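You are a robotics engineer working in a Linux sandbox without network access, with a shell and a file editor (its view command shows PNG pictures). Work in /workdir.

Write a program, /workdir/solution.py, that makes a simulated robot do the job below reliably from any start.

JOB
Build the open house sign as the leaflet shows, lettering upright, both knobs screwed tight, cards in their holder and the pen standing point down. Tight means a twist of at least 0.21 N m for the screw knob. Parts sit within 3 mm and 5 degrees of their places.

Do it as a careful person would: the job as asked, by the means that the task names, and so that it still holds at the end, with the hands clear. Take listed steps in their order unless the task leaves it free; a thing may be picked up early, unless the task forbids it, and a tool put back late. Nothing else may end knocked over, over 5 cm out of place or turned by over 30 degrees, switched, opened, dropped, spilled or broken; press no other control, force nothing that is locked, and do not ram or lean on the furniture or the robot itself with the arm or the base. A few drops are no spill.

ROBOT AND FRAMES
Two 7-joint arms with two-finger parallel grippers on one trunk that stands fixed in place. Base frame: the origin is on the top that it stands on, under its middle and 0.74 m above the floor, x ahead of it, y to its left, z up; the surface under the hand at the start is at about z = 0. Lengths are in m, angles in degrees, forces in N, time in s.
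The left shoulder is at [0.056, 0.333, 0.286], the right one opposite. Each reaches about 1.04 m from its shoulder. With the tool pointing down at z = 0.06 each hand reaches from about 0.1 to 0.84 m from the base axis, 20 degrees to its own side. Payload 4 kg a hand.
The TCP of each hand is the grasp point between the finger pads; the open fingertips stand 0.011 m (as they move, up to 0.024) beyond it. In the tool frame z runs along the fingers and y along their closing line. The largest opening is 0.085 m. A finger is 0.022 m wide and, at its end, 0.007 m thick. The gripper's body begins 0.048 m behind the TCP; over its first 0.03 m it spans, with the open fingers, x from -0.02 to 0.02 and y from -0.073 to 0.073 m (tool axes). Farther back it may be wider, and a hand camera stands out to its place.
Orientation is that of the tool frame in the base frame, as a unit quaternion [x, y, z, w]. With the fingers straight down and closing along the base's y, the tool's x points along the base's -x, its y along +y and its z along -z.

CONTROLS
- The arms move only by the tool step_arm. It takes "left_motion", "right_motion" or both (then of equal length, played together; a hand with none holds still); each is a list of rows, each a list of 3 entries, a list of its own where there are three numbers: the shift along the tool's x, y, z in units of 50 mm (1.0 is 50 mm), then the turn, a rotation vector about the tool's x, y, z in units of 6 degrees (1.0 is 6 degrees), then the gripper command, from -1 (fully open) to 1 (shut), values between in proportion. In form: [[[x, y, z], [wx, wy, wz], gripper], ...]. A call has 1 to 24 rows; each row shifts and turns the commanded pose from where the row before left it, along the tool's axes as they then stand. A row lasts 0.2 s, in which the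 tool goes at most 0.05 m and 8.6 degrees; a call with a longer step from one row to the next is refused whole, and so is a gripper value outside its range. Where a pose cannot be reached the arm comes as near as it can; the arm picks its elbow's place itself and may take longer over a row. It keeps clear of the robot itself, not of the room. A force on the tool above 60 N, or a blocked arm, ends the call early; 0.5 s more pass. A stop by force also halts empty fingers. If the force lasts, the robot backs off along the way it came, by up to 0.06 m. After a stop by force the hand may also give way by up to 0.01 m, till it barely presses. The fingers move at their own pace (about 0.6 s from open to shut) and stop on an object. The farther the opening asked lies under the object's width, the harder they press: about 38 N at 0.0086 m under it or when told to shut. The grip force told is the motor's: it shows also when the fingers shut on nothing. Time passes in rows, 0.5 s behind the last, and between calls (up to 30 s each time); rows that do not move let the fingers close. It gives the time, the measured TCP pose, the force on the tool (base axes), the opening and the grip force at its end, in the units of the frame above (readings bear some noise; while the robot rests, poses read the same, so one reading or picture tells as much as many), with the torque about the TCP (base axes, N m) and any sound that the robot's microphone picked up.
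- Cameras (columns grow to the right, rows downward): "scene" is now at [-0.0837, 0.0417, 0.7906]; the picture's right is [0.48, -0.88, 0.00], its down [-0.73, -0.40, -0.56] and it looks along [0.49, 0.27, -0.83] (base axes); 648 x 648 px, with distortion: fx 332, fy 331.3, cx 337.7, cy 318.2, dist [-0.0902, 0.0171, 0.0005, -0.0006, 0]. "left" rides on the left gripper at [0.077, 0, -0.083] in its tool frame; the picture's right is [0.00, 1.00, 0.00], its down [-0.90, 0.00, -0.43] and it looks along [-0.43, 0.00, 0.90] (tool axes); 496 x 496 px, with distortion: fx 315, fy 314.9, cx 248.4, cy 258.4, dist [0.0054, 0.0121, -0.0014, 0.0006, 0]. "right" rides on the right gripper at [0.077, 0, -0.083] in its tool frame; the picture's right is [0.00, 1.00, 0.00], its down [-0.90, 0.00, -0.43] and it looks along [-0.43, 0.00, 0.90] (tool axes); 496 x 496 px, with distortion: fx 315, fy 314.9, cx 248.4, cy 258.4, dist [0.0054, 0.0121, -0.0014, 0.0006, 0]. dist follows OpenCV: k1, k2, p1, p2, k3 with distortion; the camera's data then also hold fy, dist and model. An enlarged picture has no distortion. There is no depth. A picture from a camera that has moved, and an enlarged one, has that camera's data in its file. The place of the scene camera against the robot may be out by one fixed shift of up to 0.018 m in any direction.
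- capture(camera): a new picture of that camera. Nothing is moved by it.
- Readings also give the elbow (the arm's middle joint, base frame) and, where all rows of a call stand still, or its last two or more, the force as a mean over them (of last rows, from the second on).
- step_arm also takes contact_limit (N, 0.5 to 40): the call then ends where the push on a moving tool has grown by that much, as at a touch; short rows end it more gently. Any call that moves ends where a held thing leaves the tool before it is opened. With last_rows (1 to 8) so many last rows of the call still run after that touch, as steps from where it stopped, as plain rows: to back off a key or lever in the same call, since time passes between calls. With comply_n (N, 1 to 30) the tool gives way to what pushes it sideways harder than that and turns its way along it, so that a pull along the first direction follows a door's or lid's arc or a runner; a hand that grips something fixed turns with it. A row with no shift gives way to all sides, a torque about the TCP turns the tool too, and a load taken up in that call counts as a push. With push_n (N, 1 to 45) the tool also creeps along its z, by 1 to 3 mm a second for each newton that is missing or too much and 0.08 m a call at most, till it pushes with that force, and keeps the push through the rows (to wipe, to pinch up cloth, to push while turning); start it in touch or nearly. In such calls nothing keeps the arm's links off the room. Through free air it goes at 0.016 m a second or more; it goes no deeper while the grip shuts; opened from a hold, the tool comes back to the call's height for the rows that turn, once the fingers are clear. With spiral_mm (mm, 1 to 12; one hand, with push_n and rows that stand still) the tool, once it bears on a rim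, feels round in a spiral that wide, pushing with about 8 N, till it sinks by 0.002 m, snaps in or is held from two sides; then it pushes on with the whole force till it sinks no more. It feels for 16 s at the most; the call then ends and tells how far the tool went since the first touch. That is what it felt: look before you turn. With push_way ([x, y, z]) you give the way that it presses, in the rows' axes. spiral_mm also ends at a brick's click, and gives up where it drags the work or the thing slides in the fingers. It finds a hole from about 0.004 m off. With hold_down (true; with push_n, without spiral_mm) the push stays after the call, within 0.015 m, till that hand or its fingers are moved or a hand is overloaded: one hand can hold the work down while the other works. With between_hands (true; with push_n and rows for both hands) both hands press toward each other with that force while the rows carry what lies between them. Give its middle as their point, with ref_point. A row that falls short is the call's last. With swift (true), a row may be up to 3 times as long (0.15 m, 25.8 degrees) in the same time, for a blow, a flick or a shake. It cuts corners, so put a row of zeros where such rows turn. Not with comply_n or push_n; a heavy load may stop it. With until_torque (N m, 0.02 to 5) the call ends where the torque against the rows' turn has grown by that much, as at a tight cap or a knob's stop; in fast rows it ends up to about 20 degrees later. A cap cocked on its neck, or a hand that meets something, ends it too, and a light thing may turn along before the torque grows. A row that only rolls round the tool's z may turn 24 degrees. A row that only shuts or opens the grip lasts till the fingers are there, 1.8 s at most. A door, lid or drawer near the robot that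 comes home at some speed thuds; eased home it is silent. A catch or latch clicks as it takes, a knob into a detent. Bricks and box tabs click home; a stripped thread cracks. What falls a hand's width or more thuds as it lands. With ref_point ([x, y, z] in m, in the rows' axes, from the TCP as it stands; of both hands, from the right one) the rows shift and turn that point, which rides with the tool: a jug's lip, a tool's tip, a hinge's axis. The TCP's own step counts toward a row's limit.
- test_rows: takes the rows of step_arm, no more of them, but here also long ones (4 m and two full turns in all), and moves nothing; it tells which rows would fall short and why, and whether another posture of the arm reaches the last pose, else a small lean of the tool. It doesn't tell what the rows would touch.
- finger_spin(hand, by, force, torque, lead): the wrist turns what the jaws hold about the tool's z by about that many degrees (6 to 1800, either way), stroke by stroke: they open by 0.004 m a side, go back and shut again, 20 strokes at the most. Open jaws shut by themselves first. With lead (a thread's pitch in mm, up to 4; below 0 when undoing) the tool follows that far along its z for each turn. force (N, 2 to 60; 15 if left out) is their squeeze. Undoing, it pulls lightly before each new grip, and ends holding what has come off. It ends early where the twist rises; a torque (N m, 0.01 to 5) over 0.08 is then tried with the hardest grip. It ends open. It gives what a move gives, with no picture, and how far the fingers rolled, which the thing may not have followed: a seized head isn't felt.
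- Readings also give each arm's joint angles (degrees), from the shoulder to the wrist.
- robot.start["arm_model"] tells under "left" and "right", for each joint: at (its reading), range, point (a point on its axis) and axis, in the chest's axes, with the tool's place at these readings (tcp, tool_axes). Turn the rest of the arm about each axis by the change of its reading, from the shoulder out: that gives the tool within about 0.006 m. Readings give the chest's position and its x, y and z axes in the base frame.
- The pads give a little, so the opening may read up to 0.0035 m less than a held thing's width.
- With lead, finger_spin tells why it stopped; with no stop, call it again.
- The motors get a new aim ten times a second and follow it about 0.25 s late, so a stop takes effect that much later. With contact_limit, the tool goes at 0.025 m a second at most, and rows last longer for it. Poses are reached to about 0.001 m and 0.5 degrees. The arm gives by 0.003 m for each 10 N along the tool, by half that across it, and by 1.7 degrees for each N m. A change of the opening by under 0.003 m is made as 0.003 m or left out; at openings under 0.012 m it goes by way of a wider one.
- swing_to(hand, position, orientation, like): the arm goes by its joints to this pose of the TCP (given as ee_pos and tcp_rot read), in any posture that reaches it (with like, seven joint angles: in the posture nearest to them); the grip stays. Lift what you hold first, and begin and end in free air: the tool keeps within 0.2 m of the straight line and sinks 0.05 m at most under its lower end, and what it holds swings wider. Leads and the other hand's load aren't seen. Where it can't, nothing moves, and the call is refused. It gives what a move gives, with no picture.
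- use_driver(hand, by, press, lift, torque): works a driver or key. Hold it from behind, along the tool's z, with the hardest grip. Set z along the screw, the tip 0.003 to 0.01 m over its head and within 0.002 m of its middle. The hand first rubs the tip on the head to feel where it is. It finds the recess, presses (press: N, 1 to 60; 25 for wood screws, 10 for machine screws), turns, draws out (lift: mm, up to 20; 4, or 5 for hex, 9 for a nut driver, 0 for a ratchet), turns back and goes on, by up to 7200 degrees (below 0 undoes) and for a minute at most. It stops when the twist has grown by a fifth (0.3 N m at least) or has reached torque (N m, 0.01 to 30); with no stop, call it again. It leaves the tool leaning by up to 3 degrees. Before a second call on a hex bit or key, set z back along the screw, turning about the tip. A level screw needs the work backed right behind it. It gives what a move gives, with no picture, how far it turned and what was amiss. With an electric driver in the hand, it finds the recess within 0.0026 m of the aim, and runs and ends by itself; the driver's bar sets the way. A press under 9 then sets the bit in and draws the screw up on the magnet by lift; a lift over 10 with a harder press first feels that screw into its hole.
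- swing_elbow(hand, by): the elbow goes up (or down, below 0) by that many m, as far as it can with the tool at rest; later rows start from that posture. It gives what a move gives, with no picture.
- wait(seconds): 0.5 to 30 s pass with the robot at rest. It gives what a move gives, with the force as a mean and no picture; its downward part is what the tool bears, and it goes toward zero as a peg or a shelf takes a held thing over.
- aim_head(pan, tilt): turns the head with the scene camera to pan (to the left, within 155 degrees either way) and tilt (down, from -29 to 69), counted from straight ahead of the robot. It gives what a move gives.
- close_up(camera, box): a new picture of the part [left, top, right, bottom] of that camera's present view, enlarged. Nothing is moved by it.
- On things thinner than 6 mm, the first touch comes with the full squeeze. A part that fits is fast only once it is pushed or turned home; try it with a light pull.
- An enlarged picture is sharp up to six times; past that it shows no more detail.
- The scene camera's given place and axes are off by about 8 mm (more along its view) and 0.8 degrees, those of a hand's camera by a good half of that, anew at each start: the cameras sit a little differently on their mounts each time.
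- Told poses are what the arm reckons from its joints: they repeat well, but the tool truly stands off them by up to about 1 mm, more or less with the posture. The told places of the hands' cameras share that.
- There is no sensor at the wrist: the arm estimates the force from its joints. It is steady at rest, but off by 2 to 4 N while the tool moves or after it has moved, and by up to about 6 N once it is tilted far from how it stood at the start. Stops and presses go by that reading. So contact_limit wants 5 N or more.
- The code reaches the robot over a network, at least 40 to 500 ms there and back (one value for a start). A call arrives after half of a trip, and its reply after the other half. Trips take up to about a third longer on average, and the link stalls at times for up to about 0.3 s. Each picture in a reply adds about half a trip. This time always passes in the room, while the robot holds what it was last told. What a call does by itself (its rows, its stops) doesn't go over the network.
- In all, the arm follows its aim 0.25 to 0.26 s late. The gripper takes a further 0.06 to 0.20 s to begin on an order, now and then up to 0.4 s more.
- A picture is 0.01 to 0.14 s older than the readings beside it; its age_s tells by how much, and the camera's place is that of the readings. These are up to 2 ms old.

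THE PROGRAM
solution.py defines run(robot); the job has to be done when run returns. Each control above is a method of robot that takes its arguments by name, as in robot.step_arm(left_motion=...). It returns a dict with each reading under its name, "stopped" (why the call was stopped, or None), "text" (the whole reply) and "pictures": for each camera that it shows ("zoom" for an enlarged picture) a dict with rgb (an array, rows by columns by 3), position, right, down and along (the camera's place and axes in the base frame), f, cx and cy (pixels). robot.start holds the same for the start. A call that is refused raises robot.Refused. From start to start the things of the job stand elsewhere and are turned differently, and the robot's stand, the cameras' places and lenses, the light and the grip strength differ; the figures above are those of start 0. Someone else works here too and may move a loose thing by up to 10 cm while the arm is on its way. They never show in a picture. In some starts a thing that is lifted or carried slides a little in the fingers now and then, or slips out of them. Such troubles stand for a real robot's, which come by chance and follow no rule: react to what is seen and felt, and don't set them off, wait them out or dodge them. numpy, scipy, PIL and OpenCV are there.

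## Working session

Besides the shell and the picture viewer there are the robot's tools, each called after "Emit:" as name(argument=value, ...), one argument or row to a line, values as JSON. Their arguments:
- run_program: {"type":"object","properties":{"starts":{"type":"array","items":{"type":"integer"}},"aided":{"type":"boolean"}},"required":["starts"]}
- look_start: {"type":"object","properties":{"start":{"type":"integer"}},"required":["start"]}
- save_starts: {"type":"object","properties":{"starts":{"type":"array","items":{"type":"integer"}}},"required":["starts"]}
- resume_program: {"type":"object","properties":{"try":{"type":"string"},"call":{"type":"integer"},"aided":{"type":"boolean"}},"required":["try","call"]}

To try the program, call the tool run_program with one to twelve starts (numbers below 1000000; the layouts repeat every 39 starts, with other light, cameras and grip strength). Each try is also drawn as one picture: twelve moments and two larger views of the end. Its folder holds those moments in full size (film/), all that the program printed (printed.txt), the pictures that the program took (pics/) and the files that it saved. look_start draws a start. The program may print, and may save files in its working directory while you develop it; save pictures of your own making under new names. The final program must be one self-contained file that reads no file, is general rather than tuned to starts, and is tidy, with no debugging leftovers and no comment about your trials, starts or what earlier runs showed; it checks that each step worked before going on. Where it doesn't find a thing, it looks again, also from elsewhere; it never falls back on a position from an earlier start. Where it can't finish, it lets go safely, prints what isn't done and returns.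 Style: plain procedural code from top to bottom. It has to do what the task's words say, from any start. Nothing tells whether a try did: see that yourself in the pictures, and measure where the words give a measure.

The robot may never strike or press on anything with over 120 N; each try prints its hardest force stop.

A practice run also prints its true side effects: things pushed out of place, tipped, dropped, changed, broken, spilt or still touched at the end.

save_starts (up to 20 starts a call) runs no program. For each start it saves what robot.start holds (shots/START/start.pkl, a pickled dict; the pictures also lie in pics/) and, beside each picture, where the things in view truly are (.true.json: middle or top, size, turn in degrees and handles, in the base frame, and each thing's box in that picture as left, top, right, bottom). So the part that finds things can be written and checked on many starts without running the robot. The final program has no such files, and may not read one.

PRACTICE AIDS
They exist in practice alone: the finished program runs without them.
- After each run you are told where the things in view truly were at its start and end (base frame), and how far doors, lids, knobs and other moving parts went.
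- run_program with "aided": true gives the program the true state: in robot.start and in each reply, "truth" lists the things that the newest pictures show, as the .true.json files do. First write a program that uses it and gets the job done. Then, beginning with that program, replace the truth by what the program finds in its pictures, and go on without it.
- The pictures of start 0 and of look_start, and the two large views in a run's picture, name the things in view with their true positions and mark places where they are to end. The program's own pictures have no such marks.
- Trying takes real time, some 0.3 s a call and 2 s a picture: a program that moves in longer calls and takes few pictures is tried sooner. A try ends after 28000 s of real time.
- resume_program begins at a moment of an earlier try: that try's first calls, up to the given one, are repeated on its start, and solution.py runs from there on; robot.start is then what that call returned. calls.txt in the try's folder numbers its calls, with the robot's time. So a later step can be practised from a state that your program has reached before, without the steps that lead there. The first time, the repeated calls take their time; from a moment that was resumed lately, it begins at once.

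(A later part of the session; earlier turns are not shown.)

```bash
cd /workdir && wc -l src/*.py && ls
```

```text
  137 src/a_geom.py
  104 src/b_fit.py
  104 src/c_arm.py
  189 src/d_parts.py
  158 src/e_move.py
  132 src/f_see.py
  274 src/g_find.py
  143 src/h_plan.py
  501 src/i_job.py
 1742 total
a.png
b.png
build.sh
c.png
dev.py
devsurvey.py
dry.py
e1.py
ed.py
lg
m1.py
m2.py
m3.py
m4.py
m5.py
mont.py
off.py
pics
resume.txt
runs
sh.py
shots
sm.py
solution.py
src
src_021
start0
t1.py
t2.py
t3.py
t4.py
t5.py
t6.py
t7.py
tab.py
```

```bash
cd /workdir && cat src/i_job.py
```

```text
# ---------------------------------------------------------------- looking closely

LOOSE = ('first knob', 'second knob', 'holder', 'cards')


def camera_over(spot, height, yaw):
    """The tool's pose with the camera looking straight down at a spot."""
    return frame([*spot[:2], height]) @ turn(Z, yaw) @ DOWN @ turn(Z, 90) @ inv(MOUNT)


def view_of(target, distance, yaw, slant=0):
    """An easy, clear pose of the tool from which the camera looks at a point, turned and slanted about as asked."""
    options = grid(steps(-180, 165, 15), steps(-40, 40, 10))
    tools = np.array([about(target, turn(Z, a) @ turn(Y, b)) @ camera_over(target, target[2] + distance, 0)
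                      for a, b in options])
    costs = strain(tools) + (wrap(options[:, 0] - yaw) / 30) ** 2 + ((options[:, 1] - slant) / 15) ** 2
    costs += 20 * hidden(target + 0.015 * Z, (tools @ MOUNT)[:, :3, 3], obstacles())
    costs[clearance(tools, carried_balls(), obstacles()) < 0.025] = np.inf
    if costs.min() == np.inf:
        raise Trouble('there is no place to look from')
    return tools[np.argmin(costs)]


def look_from(tool, points=None):
    travel(tool)
    settle()
    return look('left', points)


def look_around(round_number):
    """Pictures of the whole work area in front of the left arm; each round from other places."""
    turn_by, radius = [(0, 0.36), (20, 0.3), (-20, 0.42)][round_number % 3]
    views = []
    for bearing, yaw in ((50, -90), (3, 180), (-50, 90)):
        spot = SHOULDER + apply(turn(Z, bearing + turn_by), (radius + 0.04 * (bearing != 3)) * X)
        views.append(look_from(camera_over(spot, 0.55, yaw + turn_by)))
    return views


def calibrate_hand_camera():
    """Finds the mat, the base and the camera's true place on the hand. Gives the pictures of the whole work area."""
    for round_number in range(3):
        lenses['left'] = dict(error=np.eye(4), doubt=0.005, tint=None)
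        things['mat']['pose'] = things['base']['pose'] = None
        views = look_around(round_number)
        if not spot('mat', views, SHOULDER + 0.3 * X, 0.3):
            continue
        lenses['left']['tint'] = mat_tint(views)
        by_tint = [dict(view, image=view['tint'][..., :2].copy(), faint=0.1) for view in views]
        calibrate(by_tint, ['mat'], 0.007, 0.03, 0.007)
        if (spot('base', views, things['mat']['pose'][:3, 3], 0.35)
                and calibrate(views, ['mat', 'base'], 0.003, 0.005, 0.003) > 0.6):
            return views
    raise Trouble('the mat and the base were not found')


def calibrate_head_camera():
    """Finds the head camera's true place from the mat and the base, with the arm out of its way."""
    for bearing in (55, 75, 35):
        lenses['scene'] = dict(error=np.eye(4), doubt=0.015, tint=None)
        travel(camera_over(SHOULDER + apply(turn(Z, bearing), 0.4 * X), 0.55, bearing - 140))
        settle()
        if calibrate_from_afar([look('scene', body_points(name), 0.05) for name in ('mat', 'base')]):
            return
    raise Trouble('the head camera does not show the base')


def survey():
    """Finds the mat, the base, the cameras' true places, the parts and whatever else stands about."""
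    views = calibrate_hand_camera()
    for name in list(things)[2:]:
        spot(name, views, things['mat']['pose'][:3, 3], 0.5)
        note_rack(name)
    near = [look_from(view_of(things['base']['pose'][:3, 3], 0.25, yaw, slant), body_points('base'))
            for yaw, slant in ((90, 0), (180, -30), (-90, -10))]
    calibrate(near + views, ['base'], 0.003, 0.004, 0.003)
    calibrate(near + views, ['mat', 'base'], 0.002, 0.001, 0.002)
    lenses['left']['doubt'] = 0.0015
    calibrate_head_camera()
    for name in list(things)[:1:-1]:
        if things[name]['pose'] is None or name in LOOSE:
            locate(name)
    clutter[:] = find_clutter(views)


def note_rack(name):
    """A part that stands upright and was never moved stands in its rack, if its kind has one."""
    thing = things[name]
    if thing['kind']['rack'] and not thing['moved'] and thing['pose'] is not None and thing['pose'][2, 2] > 0.99:
        if name.endswith(('strip', 'panel')) and thing['pose'][:3, 0] @ things['base']['pose'][:3, 0] < 0:
            thing['pose'] = thing['pose'] @ turn(Z, 180)
        thing['rack'] = placed(thing['pose'], thing['kind']['rack'])
        thing['home'] = make_place(thing['pose'], max(S[2, 3] + half[2] for S, half in thing['rack']) - body_points(name)[:, 2].min())


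def look_at(name, distance=0.26):
    """Goes to where the camera has a thing, as far as its place is known, in the middle of its view."""
    at = apply(things[name]['pose'], things[name]['kind']['middle'])
    travel(view_of(at, distance, heading(at - SHOULDER) + 180, -20))


def locate(name):
    """Measures a thing from above. If it is not where it was thought to be, looks round there, then everywhere."""
    thing, shunned = things[name], []
    move([raised(hand['aim'], 0.1)], pace=0.03)
    for attempt in range(6):
        if thing['pose'] is not None:
            look_at(name)
            if inspect(name):
                return
            at = apply(thing['pose'], thing['kind']['middle'])
            shunned = [solid(at - 0.03, at + 0.03)] * (attempt in (2, 4))
        if attempt == 0 and thing['pose'] is not None:
            look_at(name, 0.45)
            settle()
            spot(name, [look('left')], at, 0.2)
        elif attempt < 5:
            spot(name, look_around(attempt), things['mat']['pose'][:3, 3], 0.55, shunned)
    raise Trouble('the %s was not found' % name)


def both_views(points, margin):
    settle()
    return [look(camera, points, margin) for camera in ('left', 'scene')]


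def convincing(found):
    return found['share'] > 0.5 and found['share'] + found['paint'] > 0.85


def inspect(name):
    """Measures a thing with both cameras from where the hand is now. Tells whether it was seen."""
    thing = things[name]
    kind, expected = thing['kind'], thing['pose']
    views = both_views(body_points(name), 0.012 if thing['sure'] else 0.03)
    found = fit_thing(name, expected, views, [0.002] * 3 + [2] * 3, 0.003)
    if not thing['sure'] or found['share'] < 0.7 or not convincing(found):
        near = search(name, views, kind['lies'], apply(expected, kind['middle']), 0.04)
        starts = [expected] + [pose for score, pose in near[:5 if kind['lumps'] else 2] if score > 0.6 * near[0][0]]
        guesses = [guess for start in starts for guess in lookalikes(kind, start)]
        other = best_fit(name, guesses, views, [0.004, 0.004, 0.0015, 3, 3, 6], 0.005)
        other = best_fit(name, neighbours(kind, other['pose']), views, [0.004, 0.004, 0.0015, 3, 3, 6], 0.005)
        other = fit_thing(name, other['pose'], views, [0.003] * 3 + [4] * 3, 0.002)
        found = other if other['score'] > found['score'] + 0.05 * thing['sure'] else found
    level = levelled(kind, found['pose'])
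    if level is not None:
        other = fit_thing(name, level, views, [0.003, 0.003, 0, 0, 0, 3], 0.004)
        found = other if other['score'] > found['score'] - 0.15 else found
    thing['sure'] = convincing(found)
    if thing['sure']:
        thing['pose'] = found['pose']
        note_rack(name)
    return thing['sure']


def confirm(name):
    """Checks with the hand's camera that a thing is still where it was measured, and trims that place."""
    thing = things[name]
    settle()
    found = fit_thing(name, thing['pose'], [look('left', body_points(name))], [0.001, 0.001, 0, 0, 0, 1], 0.003)
    thing['sure'] = convincing(found)
    if thing['sure']:
        thing['pose'] = found['pose']
    return thing['sure']


def measure_load(hosts=()):
    """Measures how the part sits in the fingers, and gives the shift by which its hosts look to be off."""
    name, within = hand['load']
    thing = things[name]
    thing['pose'] = hand['aim'] @ within
    views = both_views(body_points(name), 0.025)
    check_load()
    tool, sigma = views[0]['told'] @ inv(MOUNT), [0.002, 0.0004, 0.002, 0.4, 2, 0.4]
    thing['pose'] = tool @ thing['gripped']
    found = fit_thing(name, thing['pose'], views, sigma, 0.003, tool, hosts)
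    if found['share'] < 0.7:
        slips = grid([-0.006, 0, 0.006], [0], [0, 0.006, 0.012], [0], [-20, -10, 0, 10, 20], [0])
        pads = frame(0.012 * Z)
        guesses = [tool @ pads @ nudge(slip) @ inv(pads) @ thing['gripped'] for slip in slips] + [tool @ within]
        thing['pose'] = best_fit(name, guesses, views, sigma, 0.005, tool)['pose']
        other = fit_thing(name, thing['pose'], views, sigma, 0.002, tool, hosts)
        found = other if other['score'] > found['score'] + 0.08 else found
    if found['share'] < 0.45:
        raise Trouble('the %s is not seen in the hand' % name)
    thing['pose'] = found['pose']
    hand['load'] = name, inv(tool) @ found['pose']
    if hosts and found['host_share'] < 0.3:
        raise Trouble('the %s is not where it was' % ' or the '.join(hosts))
    return found['shift'] * (found['host_share'] > 0.5)


# ---------------------------------------------------------------- taking and placing

TWIST, PITCH = 0.29, 1.25  # N m, mm


def check_load():
    name = hand['load'][0]
    if abs(hand['readings']['left_grip_width'] - things[name]['width']) > 0.0035:
        raise Trouble('the %s is not rightly in the fingers' % name)


def hover_over(name, tool, width):
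    """The tool's pose raised until the fingers are well above a part."""
    lowest = apply(tool, balls_at(width)[:, :3])[:, 2].min()
    return shifted(tool, Z * (body_points(name)[:, 2].max() + 0.028 - lowest))


def take(name, goals):
    """Goes over a part, measures it, grips it and lifts it. Gives the place where it is to go."""
    thing, onward, seen = things[name], {}, False
    for _ in range(6):
        plan = plan_move(name, goals, onward)
        width = thing['kind']['widths'][plan['grasp']]
        hover = hover_over(name, plan['tool'], width)
        hover = raised(shifted(hover, plan['start']['way'][-1] * [1, 1, 0]), plan['tool'][2, 3] + plan['start']['way'][-1, 2])
        off = offset(inv(hand['aim']) @ hover)
        if seen and norm(off[:3]) < 0.025 and norm(off[3:]) < 16:
            break
        hand['opening'] = min(width + PICK_PLAY, WIDEST)
        travel(hover)
        seen = confirm(name) or inspect(name)
        if not seen:
            locate(name)
    else:
        raise Trouble('the %s could not be measured' % name)
    thing['doubts'] = thing['doubts'] + 2.0 * (norm((thing['kind']['grasps'] - thing['kind']['grasps'][plan['grasp']]).reshape(-1, 16)) < 0.3)
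    hand['opening'] = min(width + PICK_PLAY, WIDEST)
    way = [shifted(plan['tool'], shift) for shift in plan['start']['way']]
    move([hover] + way[:1:-1])
    stopped = follow(way[1::-1], contact_limit=10)
    if norm(hand['aim'][:3, 3] - plan['tool'][:3, 3]) > 0.002:
        raise Trouble('the fingers met something on the way to the %s: %s' % (name, stopped))
    thing.update(width=width, moved=True, gripped=inv(plan['tool']) @ plan['start']['pose'])
    hand['load'] = name, thing['gripped']
    set_opening(0)
    check_load()
    move(way[1:], pace=0.015)
    return plan['place']


def holding_at(pose):
    return pose @ inv(hand['load'][1])


def lower_into(place, seat):
    """Lowers the part to its seat. Gives how far short of the seat it stopped."""
    if place['entry'] > 0.04:
        if follow([holding_at(shifted(seat, Z * (place['entry'] - 0.036)))], contact_limit=7):
            return place['entry']
        before = hand['load'][1]
        measure_load()
        if norm(offset(inv(before) @ hand['load'][1])[3:]) > 2:
            return place['entry']
    follow([holding_at(shifted(seat, -0.003 * Z))], contact_limit=7)
    return (tool_pose() @ hand['load'][1])[2, 3] - seat[2, 3]


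def twist_knob(degrees, **options):
    """Turns the held knob about its own axis, clockwise from above."""
    follow([about(apply(hand['aim'], hand['load'][1][:3, 3]), turn(Z, -degrees)) @ hand['aim']], **options)
    hand['aim'] = tool_pose()


def put(name, place):
    """Carries the part to a place, lines it up and lowers it until it is seated, or has started on its thread."""
    way = place['way']
    enough = 0.0095 if place['axial'] else np.clip(0.3 * place['entry'], 0.003, 0.006) if place['entry'] else np.inf
    travel(holding_at(shifted(place['pose'], way[-1] + 0.006 * Z)))
    if len(way) > 2:
        move([holding_at(shifted(place['pose'], way[1] + 0.006 * Z))], pace=0.015)
    for feel in 0.001 * np.array([0 * Z, 0 * Z, Y, -Y, X, -X]):
        shift = measure_load(place['hosts']) + feel
        seat = leaning_place(place)
        if seat is None:
            raise Trouble('the %s has slid too far in the fingers' % name)
        above = holding_at(shifted(seat, shift + way[1] - 0.004 * Z))
        move([raised(above, hand['aim'][2, 3]), above], pace=0.01)
        settle()
        shift[:2] += np.clip((above[:3, 3] - tool_pose()[:3, 3])[:2], -0.002, 0.002)
        short = lower_into(place, shifted(seat, shift))
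        check_load()
        if place['axial']:
            twist_knob(20 if short < enough else -12, **({'push_n': 5} if short < enough else {}))
        if short < enough:
            return
        move([raised(hand['aim'], above[2, 3] + 0.008)], pace=0.015)
    raise Trouble('the %s does not go in' % name)


def release():
    name, within = hand['load']
    things[name].update(pose=tool_pose() @ within, sure=True)
    set_opening(things[name]['width'] + RELEASE_PLAY)
    hand['load'] = None


def withdraw(name, way=(0 * Z,)):
    """Takes the open fingers off a part, along a place's way."""
    path = [shifted(hand['aim'], shift) for shift in way]
    top = hover_over(name, path[-1], things[name]['width'])[2, 3]
    move(path + [raised(path[-1], top)], pace=0.02)


def set_down(name):
    """Puts the held part back in its rack, or on a free spot."""
    thing = things[name]
    place = place_for_load([thing['home']]) if 'home' in thing else None
    place = place or place_for_load(resting_places(name, thing['kind']['rests']))
    if place is None:
        raise Trouble('the %s cannot be put down as it is held' % name)
    put(name, place)
    release()
    withdraw(name, place['way'])
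    inspect(name)


def on_stud(name, goals):
    pose = things[name]['pose']
    offs = [pose[:3, 3] - goal['pose'][:3, 3] for goal in goals if goal['axial']]
    return pose[2, 2] > 0.98 and any(norm(off[:2]) < 0.004 and -0.003 < off[2] < 0.0125 for off in offs)


def screw_tight(name):
    """Grips a knob that stands on its stud from straight above, and turns it until twice running the twist is reached."""
    thing = things[name]
    tools = frame(thing['pose'][:3, 3] + 0.033 * Z) @ turn(Z, heading(hand['aim'][:3, 0]) + 180) @ np.array(ALL_ROUND) @ DOWN
    tool = tools[np.argmin(strain(tools) + norm(tools[:, :3, 0] - hand['aim'][:3, 0]))]
    hand['opening'] = thing['width'] + PICK_PLAY
    if norm(tool[:3, 3] - hand['aim'][:3, 3]) > 0.02:
        travel(hover_over(name, tool, thing['width']))
    if follow([tool], contact_limit=10):
        raise Trouble('the fingers met something on the way to the ' + name)
    reached = False
    for _ in range(8):
        spun = hand['robot'].finger_spin(hand='left', by=90 if reached else 1800, force=15, torque=TWIST, lead=PITCH)
        hand['readings'] = spun
        hand['aim'] = tool_pose()
        thing['pose'][2, 3] = hand['aim'][2, 3] - 0.033
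        before, reached = reached, 'torque asked' in (spun['stopped'] or '')
        if before and reached:
            thing['tight'] = True
            return
    raise Trouble('the %s does not get tight' % name)


def in_place(name, goals):
    """Whether a part sits at one of the goals, and is tight if it is screwed on."""
    thing, kind, pose = things[name], things[name]['kind'], things[name]['pose']
    for goal in goals:
        for twin in kind['twins']:
            there = goal['pose'] @ twin
            turned = angle(pose[:3, 2], there[:3, 2]) if kind['twins'] is ALL_ROUND else norm(offset(inv(there) @ pose)[3:])
            if norm(apply(pose, kind['middle']) - apply(there, kind['middle'])) < 0.0028 and turned < 4.5:
                return thing['tight'] or not goal['axial']
    return False


def recover(name):
    """After a trouble: lets go of a part that is not rightly held, and gets the hand out into free air."""
    settle()
    hand['aim'] = tool_pose()
    if hand['load'] and abs(hand['readings']['left_grip_width'] - things[name]['width']) > 0.0035:
        things[name]['pose'] = tool_pose() @ hand['load'][1]
        hand['load'] = None
        set_opening(max(hand['readings']['left_grip_width'], things[name]['width']) + RELEASE_PLAY)
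    things[name]['sure'] = False
    follow([shifted(hand['aim'], 0.04 * Z)], pace=0.015, contact_limit=15)


def find_sign_again():
    """Looks whether the base is still where it was; if not, finds it anew, with all that is built on it."""
    before = things['base']['pose']
    look_at('base', 0.4)
    views = both_views(body_points('base'), 0.06)
    if fit_thing('base', before, views, [0.0005, 0.0005, 0, 0, 0, 0.2], 0.001)['share'] > 0.55:
        return
    if not spot('base', views, before[:3, 3], 0.12) or calibrate(views[:1], ['base'], 0, 0.003, 0.003) < 0.55:
        things['base']['pose'] = before
    for thing in things.values():
        if thing['done']:
            thing['pose'] = things['base']['pose'] @ inv(before) @ thing['pose']


def advance(name, goals):
    """Takes a part one step toward its goals: to a rest, to a goal, or down its stud."""
    if not on_stud(name, goals):
        place = take(name, goals)
        put(name, place_for_load([place]) or place)
        release()
        if not place['axial']:
            return withdraw(name, place['way'])
    screw_tight(name)
    withdraw(name)


def bring(name, goals_of, done):
    """Brings a part to one of its goals, by way of rests if need be, until it is seen to be done."""
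    last_trouble = None
    for _ in range(12):
        try:
            if hand['load']:
                set_down(name)
                find_sign_again()
            if not things[name]['sure']:
                locate(name)
            goals = goals_of(name)
            if done(name, goals):
                return
            advance(name, goals)
            inspect(name)
        except Trouble as trouble:
            recover(name)
            if isinstance(trouble, NoGrip) and isinstance(last_trouble, NoGrip):
                raise
            print('%s; trying again' % trouble)
            last_trouble = trouble
    raise Trouble('the %s is not in its place' % name)


def give_up():
    """Puts down whatever the hand still holds: properly if it can, else straight down until it touches."""
    name = hand['load'][0]
    try:
        set_down(name)
    except Trouble:
        recover(name)
    if hand['load']:
        lowest = apply(hand['aim'], carried_balls()[:, :3])[:, 2].min()
        follow([shifted(hand['aim'], -lowest * Z)], contact_limit=6)
        release()


# ---------------------------------------------------------------- the job

ORDER = ['first post', 'second post', 'green strip', 'red panel', 'blue strip', 'rail',
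         'first knob', 'second knob', 'holder', 'cards', 'pen']


def goals_for(name):
    """Where a part belongs, going by the parts that are already in the sign."""
    base = things['base']['pose']
    posts = ('first post', 'second post')
    if name in posts:
        seats = [base @ frame([POST_X, -POST_Y, 0]), base @ frame([POST_X, POST_Y, 0]) @ turn(Z, 180)]
        other = things[posts[name == posts[0]]]['pose']
        return [make_place(seat, 0.018, ['base'], give=2) for seat in seats if norm(seat[:3, 3] - other[:3, 3]) > 0.02]
    tops = [apply(things[post]['pose'], POST_HEIGHT * Z) for post in posts]
    if name.endswith('knob'):
        other = things['second knob' if name == 'first knob' else 'first knob']['pose']
        return [make_place(frame([*top[:2], base[2, 3] + POST_HEIGHT + 0.01]), 0.01, [post, 'rail'], give=2, axial=True)
                for post, top in zip(posts, tops) if norm(top - other[:3, 3]) > 0.03]
    if name == 'pen':
        return [make_place(base @ frame(PEN_HOLE), 0.018, ['base'], give=2)]
    if name in ('holder', 'cards'):
        seat, entry, host = base @ frame(RECESS), 0.007, 'base'
        if name == 'cards':
            holder = things['holder']['pose']
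            seat, entry, host = frame([*apply(holder, 0.028 * Z)[:2], seat[2, 3] + 0.004], base[:3, :3]), 0.024, 'holder'
        return [make_place(seat @ turn(Y, -lean), entry, [host], -0.02 * base[:3, 0], 0.2 * lean ** 2, 3)
                for lean in (0, 2.5, 5)]
    height = {'green strip': 0, 'red panel': 0.03, 'blue strip': 0.116, 'rail': POST_HEIGHT}[name]
    line = (tops[1] - tops[0]) * np.sign((tops[1] - tops[0]) @ base[:3, 1])
    seat = frame([*np.mean(tops, 0)[:2], base[2, 3] + height]) @ turn(Z, heading(line) - 90)
    return [make_place(seat, POST_HEIGHT + 0.02 - height, posts, give=1.2 if name == 'red panel' else 2.5)]


def stand_knobs_up():
    """Stands the knobs on their feet while there is still room to get at them from the side."""
    for name in ('first knob', 'second knob'):
        try:
            bring(name, lambda knob: resting_places(knob, UPRIGHT), lambda knob, _: things[knob]['pose'][2, 2] > 0.98)
        except NoGrip:
            print('The %s is left lying until there is more room.' % name)


def build():
    for name in ORDER:
        if not things[name]['done']:
            bring(name, goals_for, in_place)
            things[name]['done'] = True


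def run(robot):
    hand.update(robot=robot, readings=robot.start, opening=WIDEST, load=None)
    hand['aim'] = tool_pose()
    things.update({name: dict(kind=kind, pose=None, rack=[], sure=False, moved=False, tight=False, done=False, doubts=0.0)
                   for name, kind in make_kit().items()})
    try:
        park_right_arm()
        move([raised(hand['aim'], 0.42)])
        survey()
        stand_knobs_up()
        build()
    except Trouble as trouble:
        print('Stopped: %s. Not in place: %s.' % (trouble, ', '.join(name for name in ORDER if not things[name]['done'])))
    if hand['load']:
        give_up()
    follow([lifted(hand['aim'], 0.38)], contact_limit=20)
```

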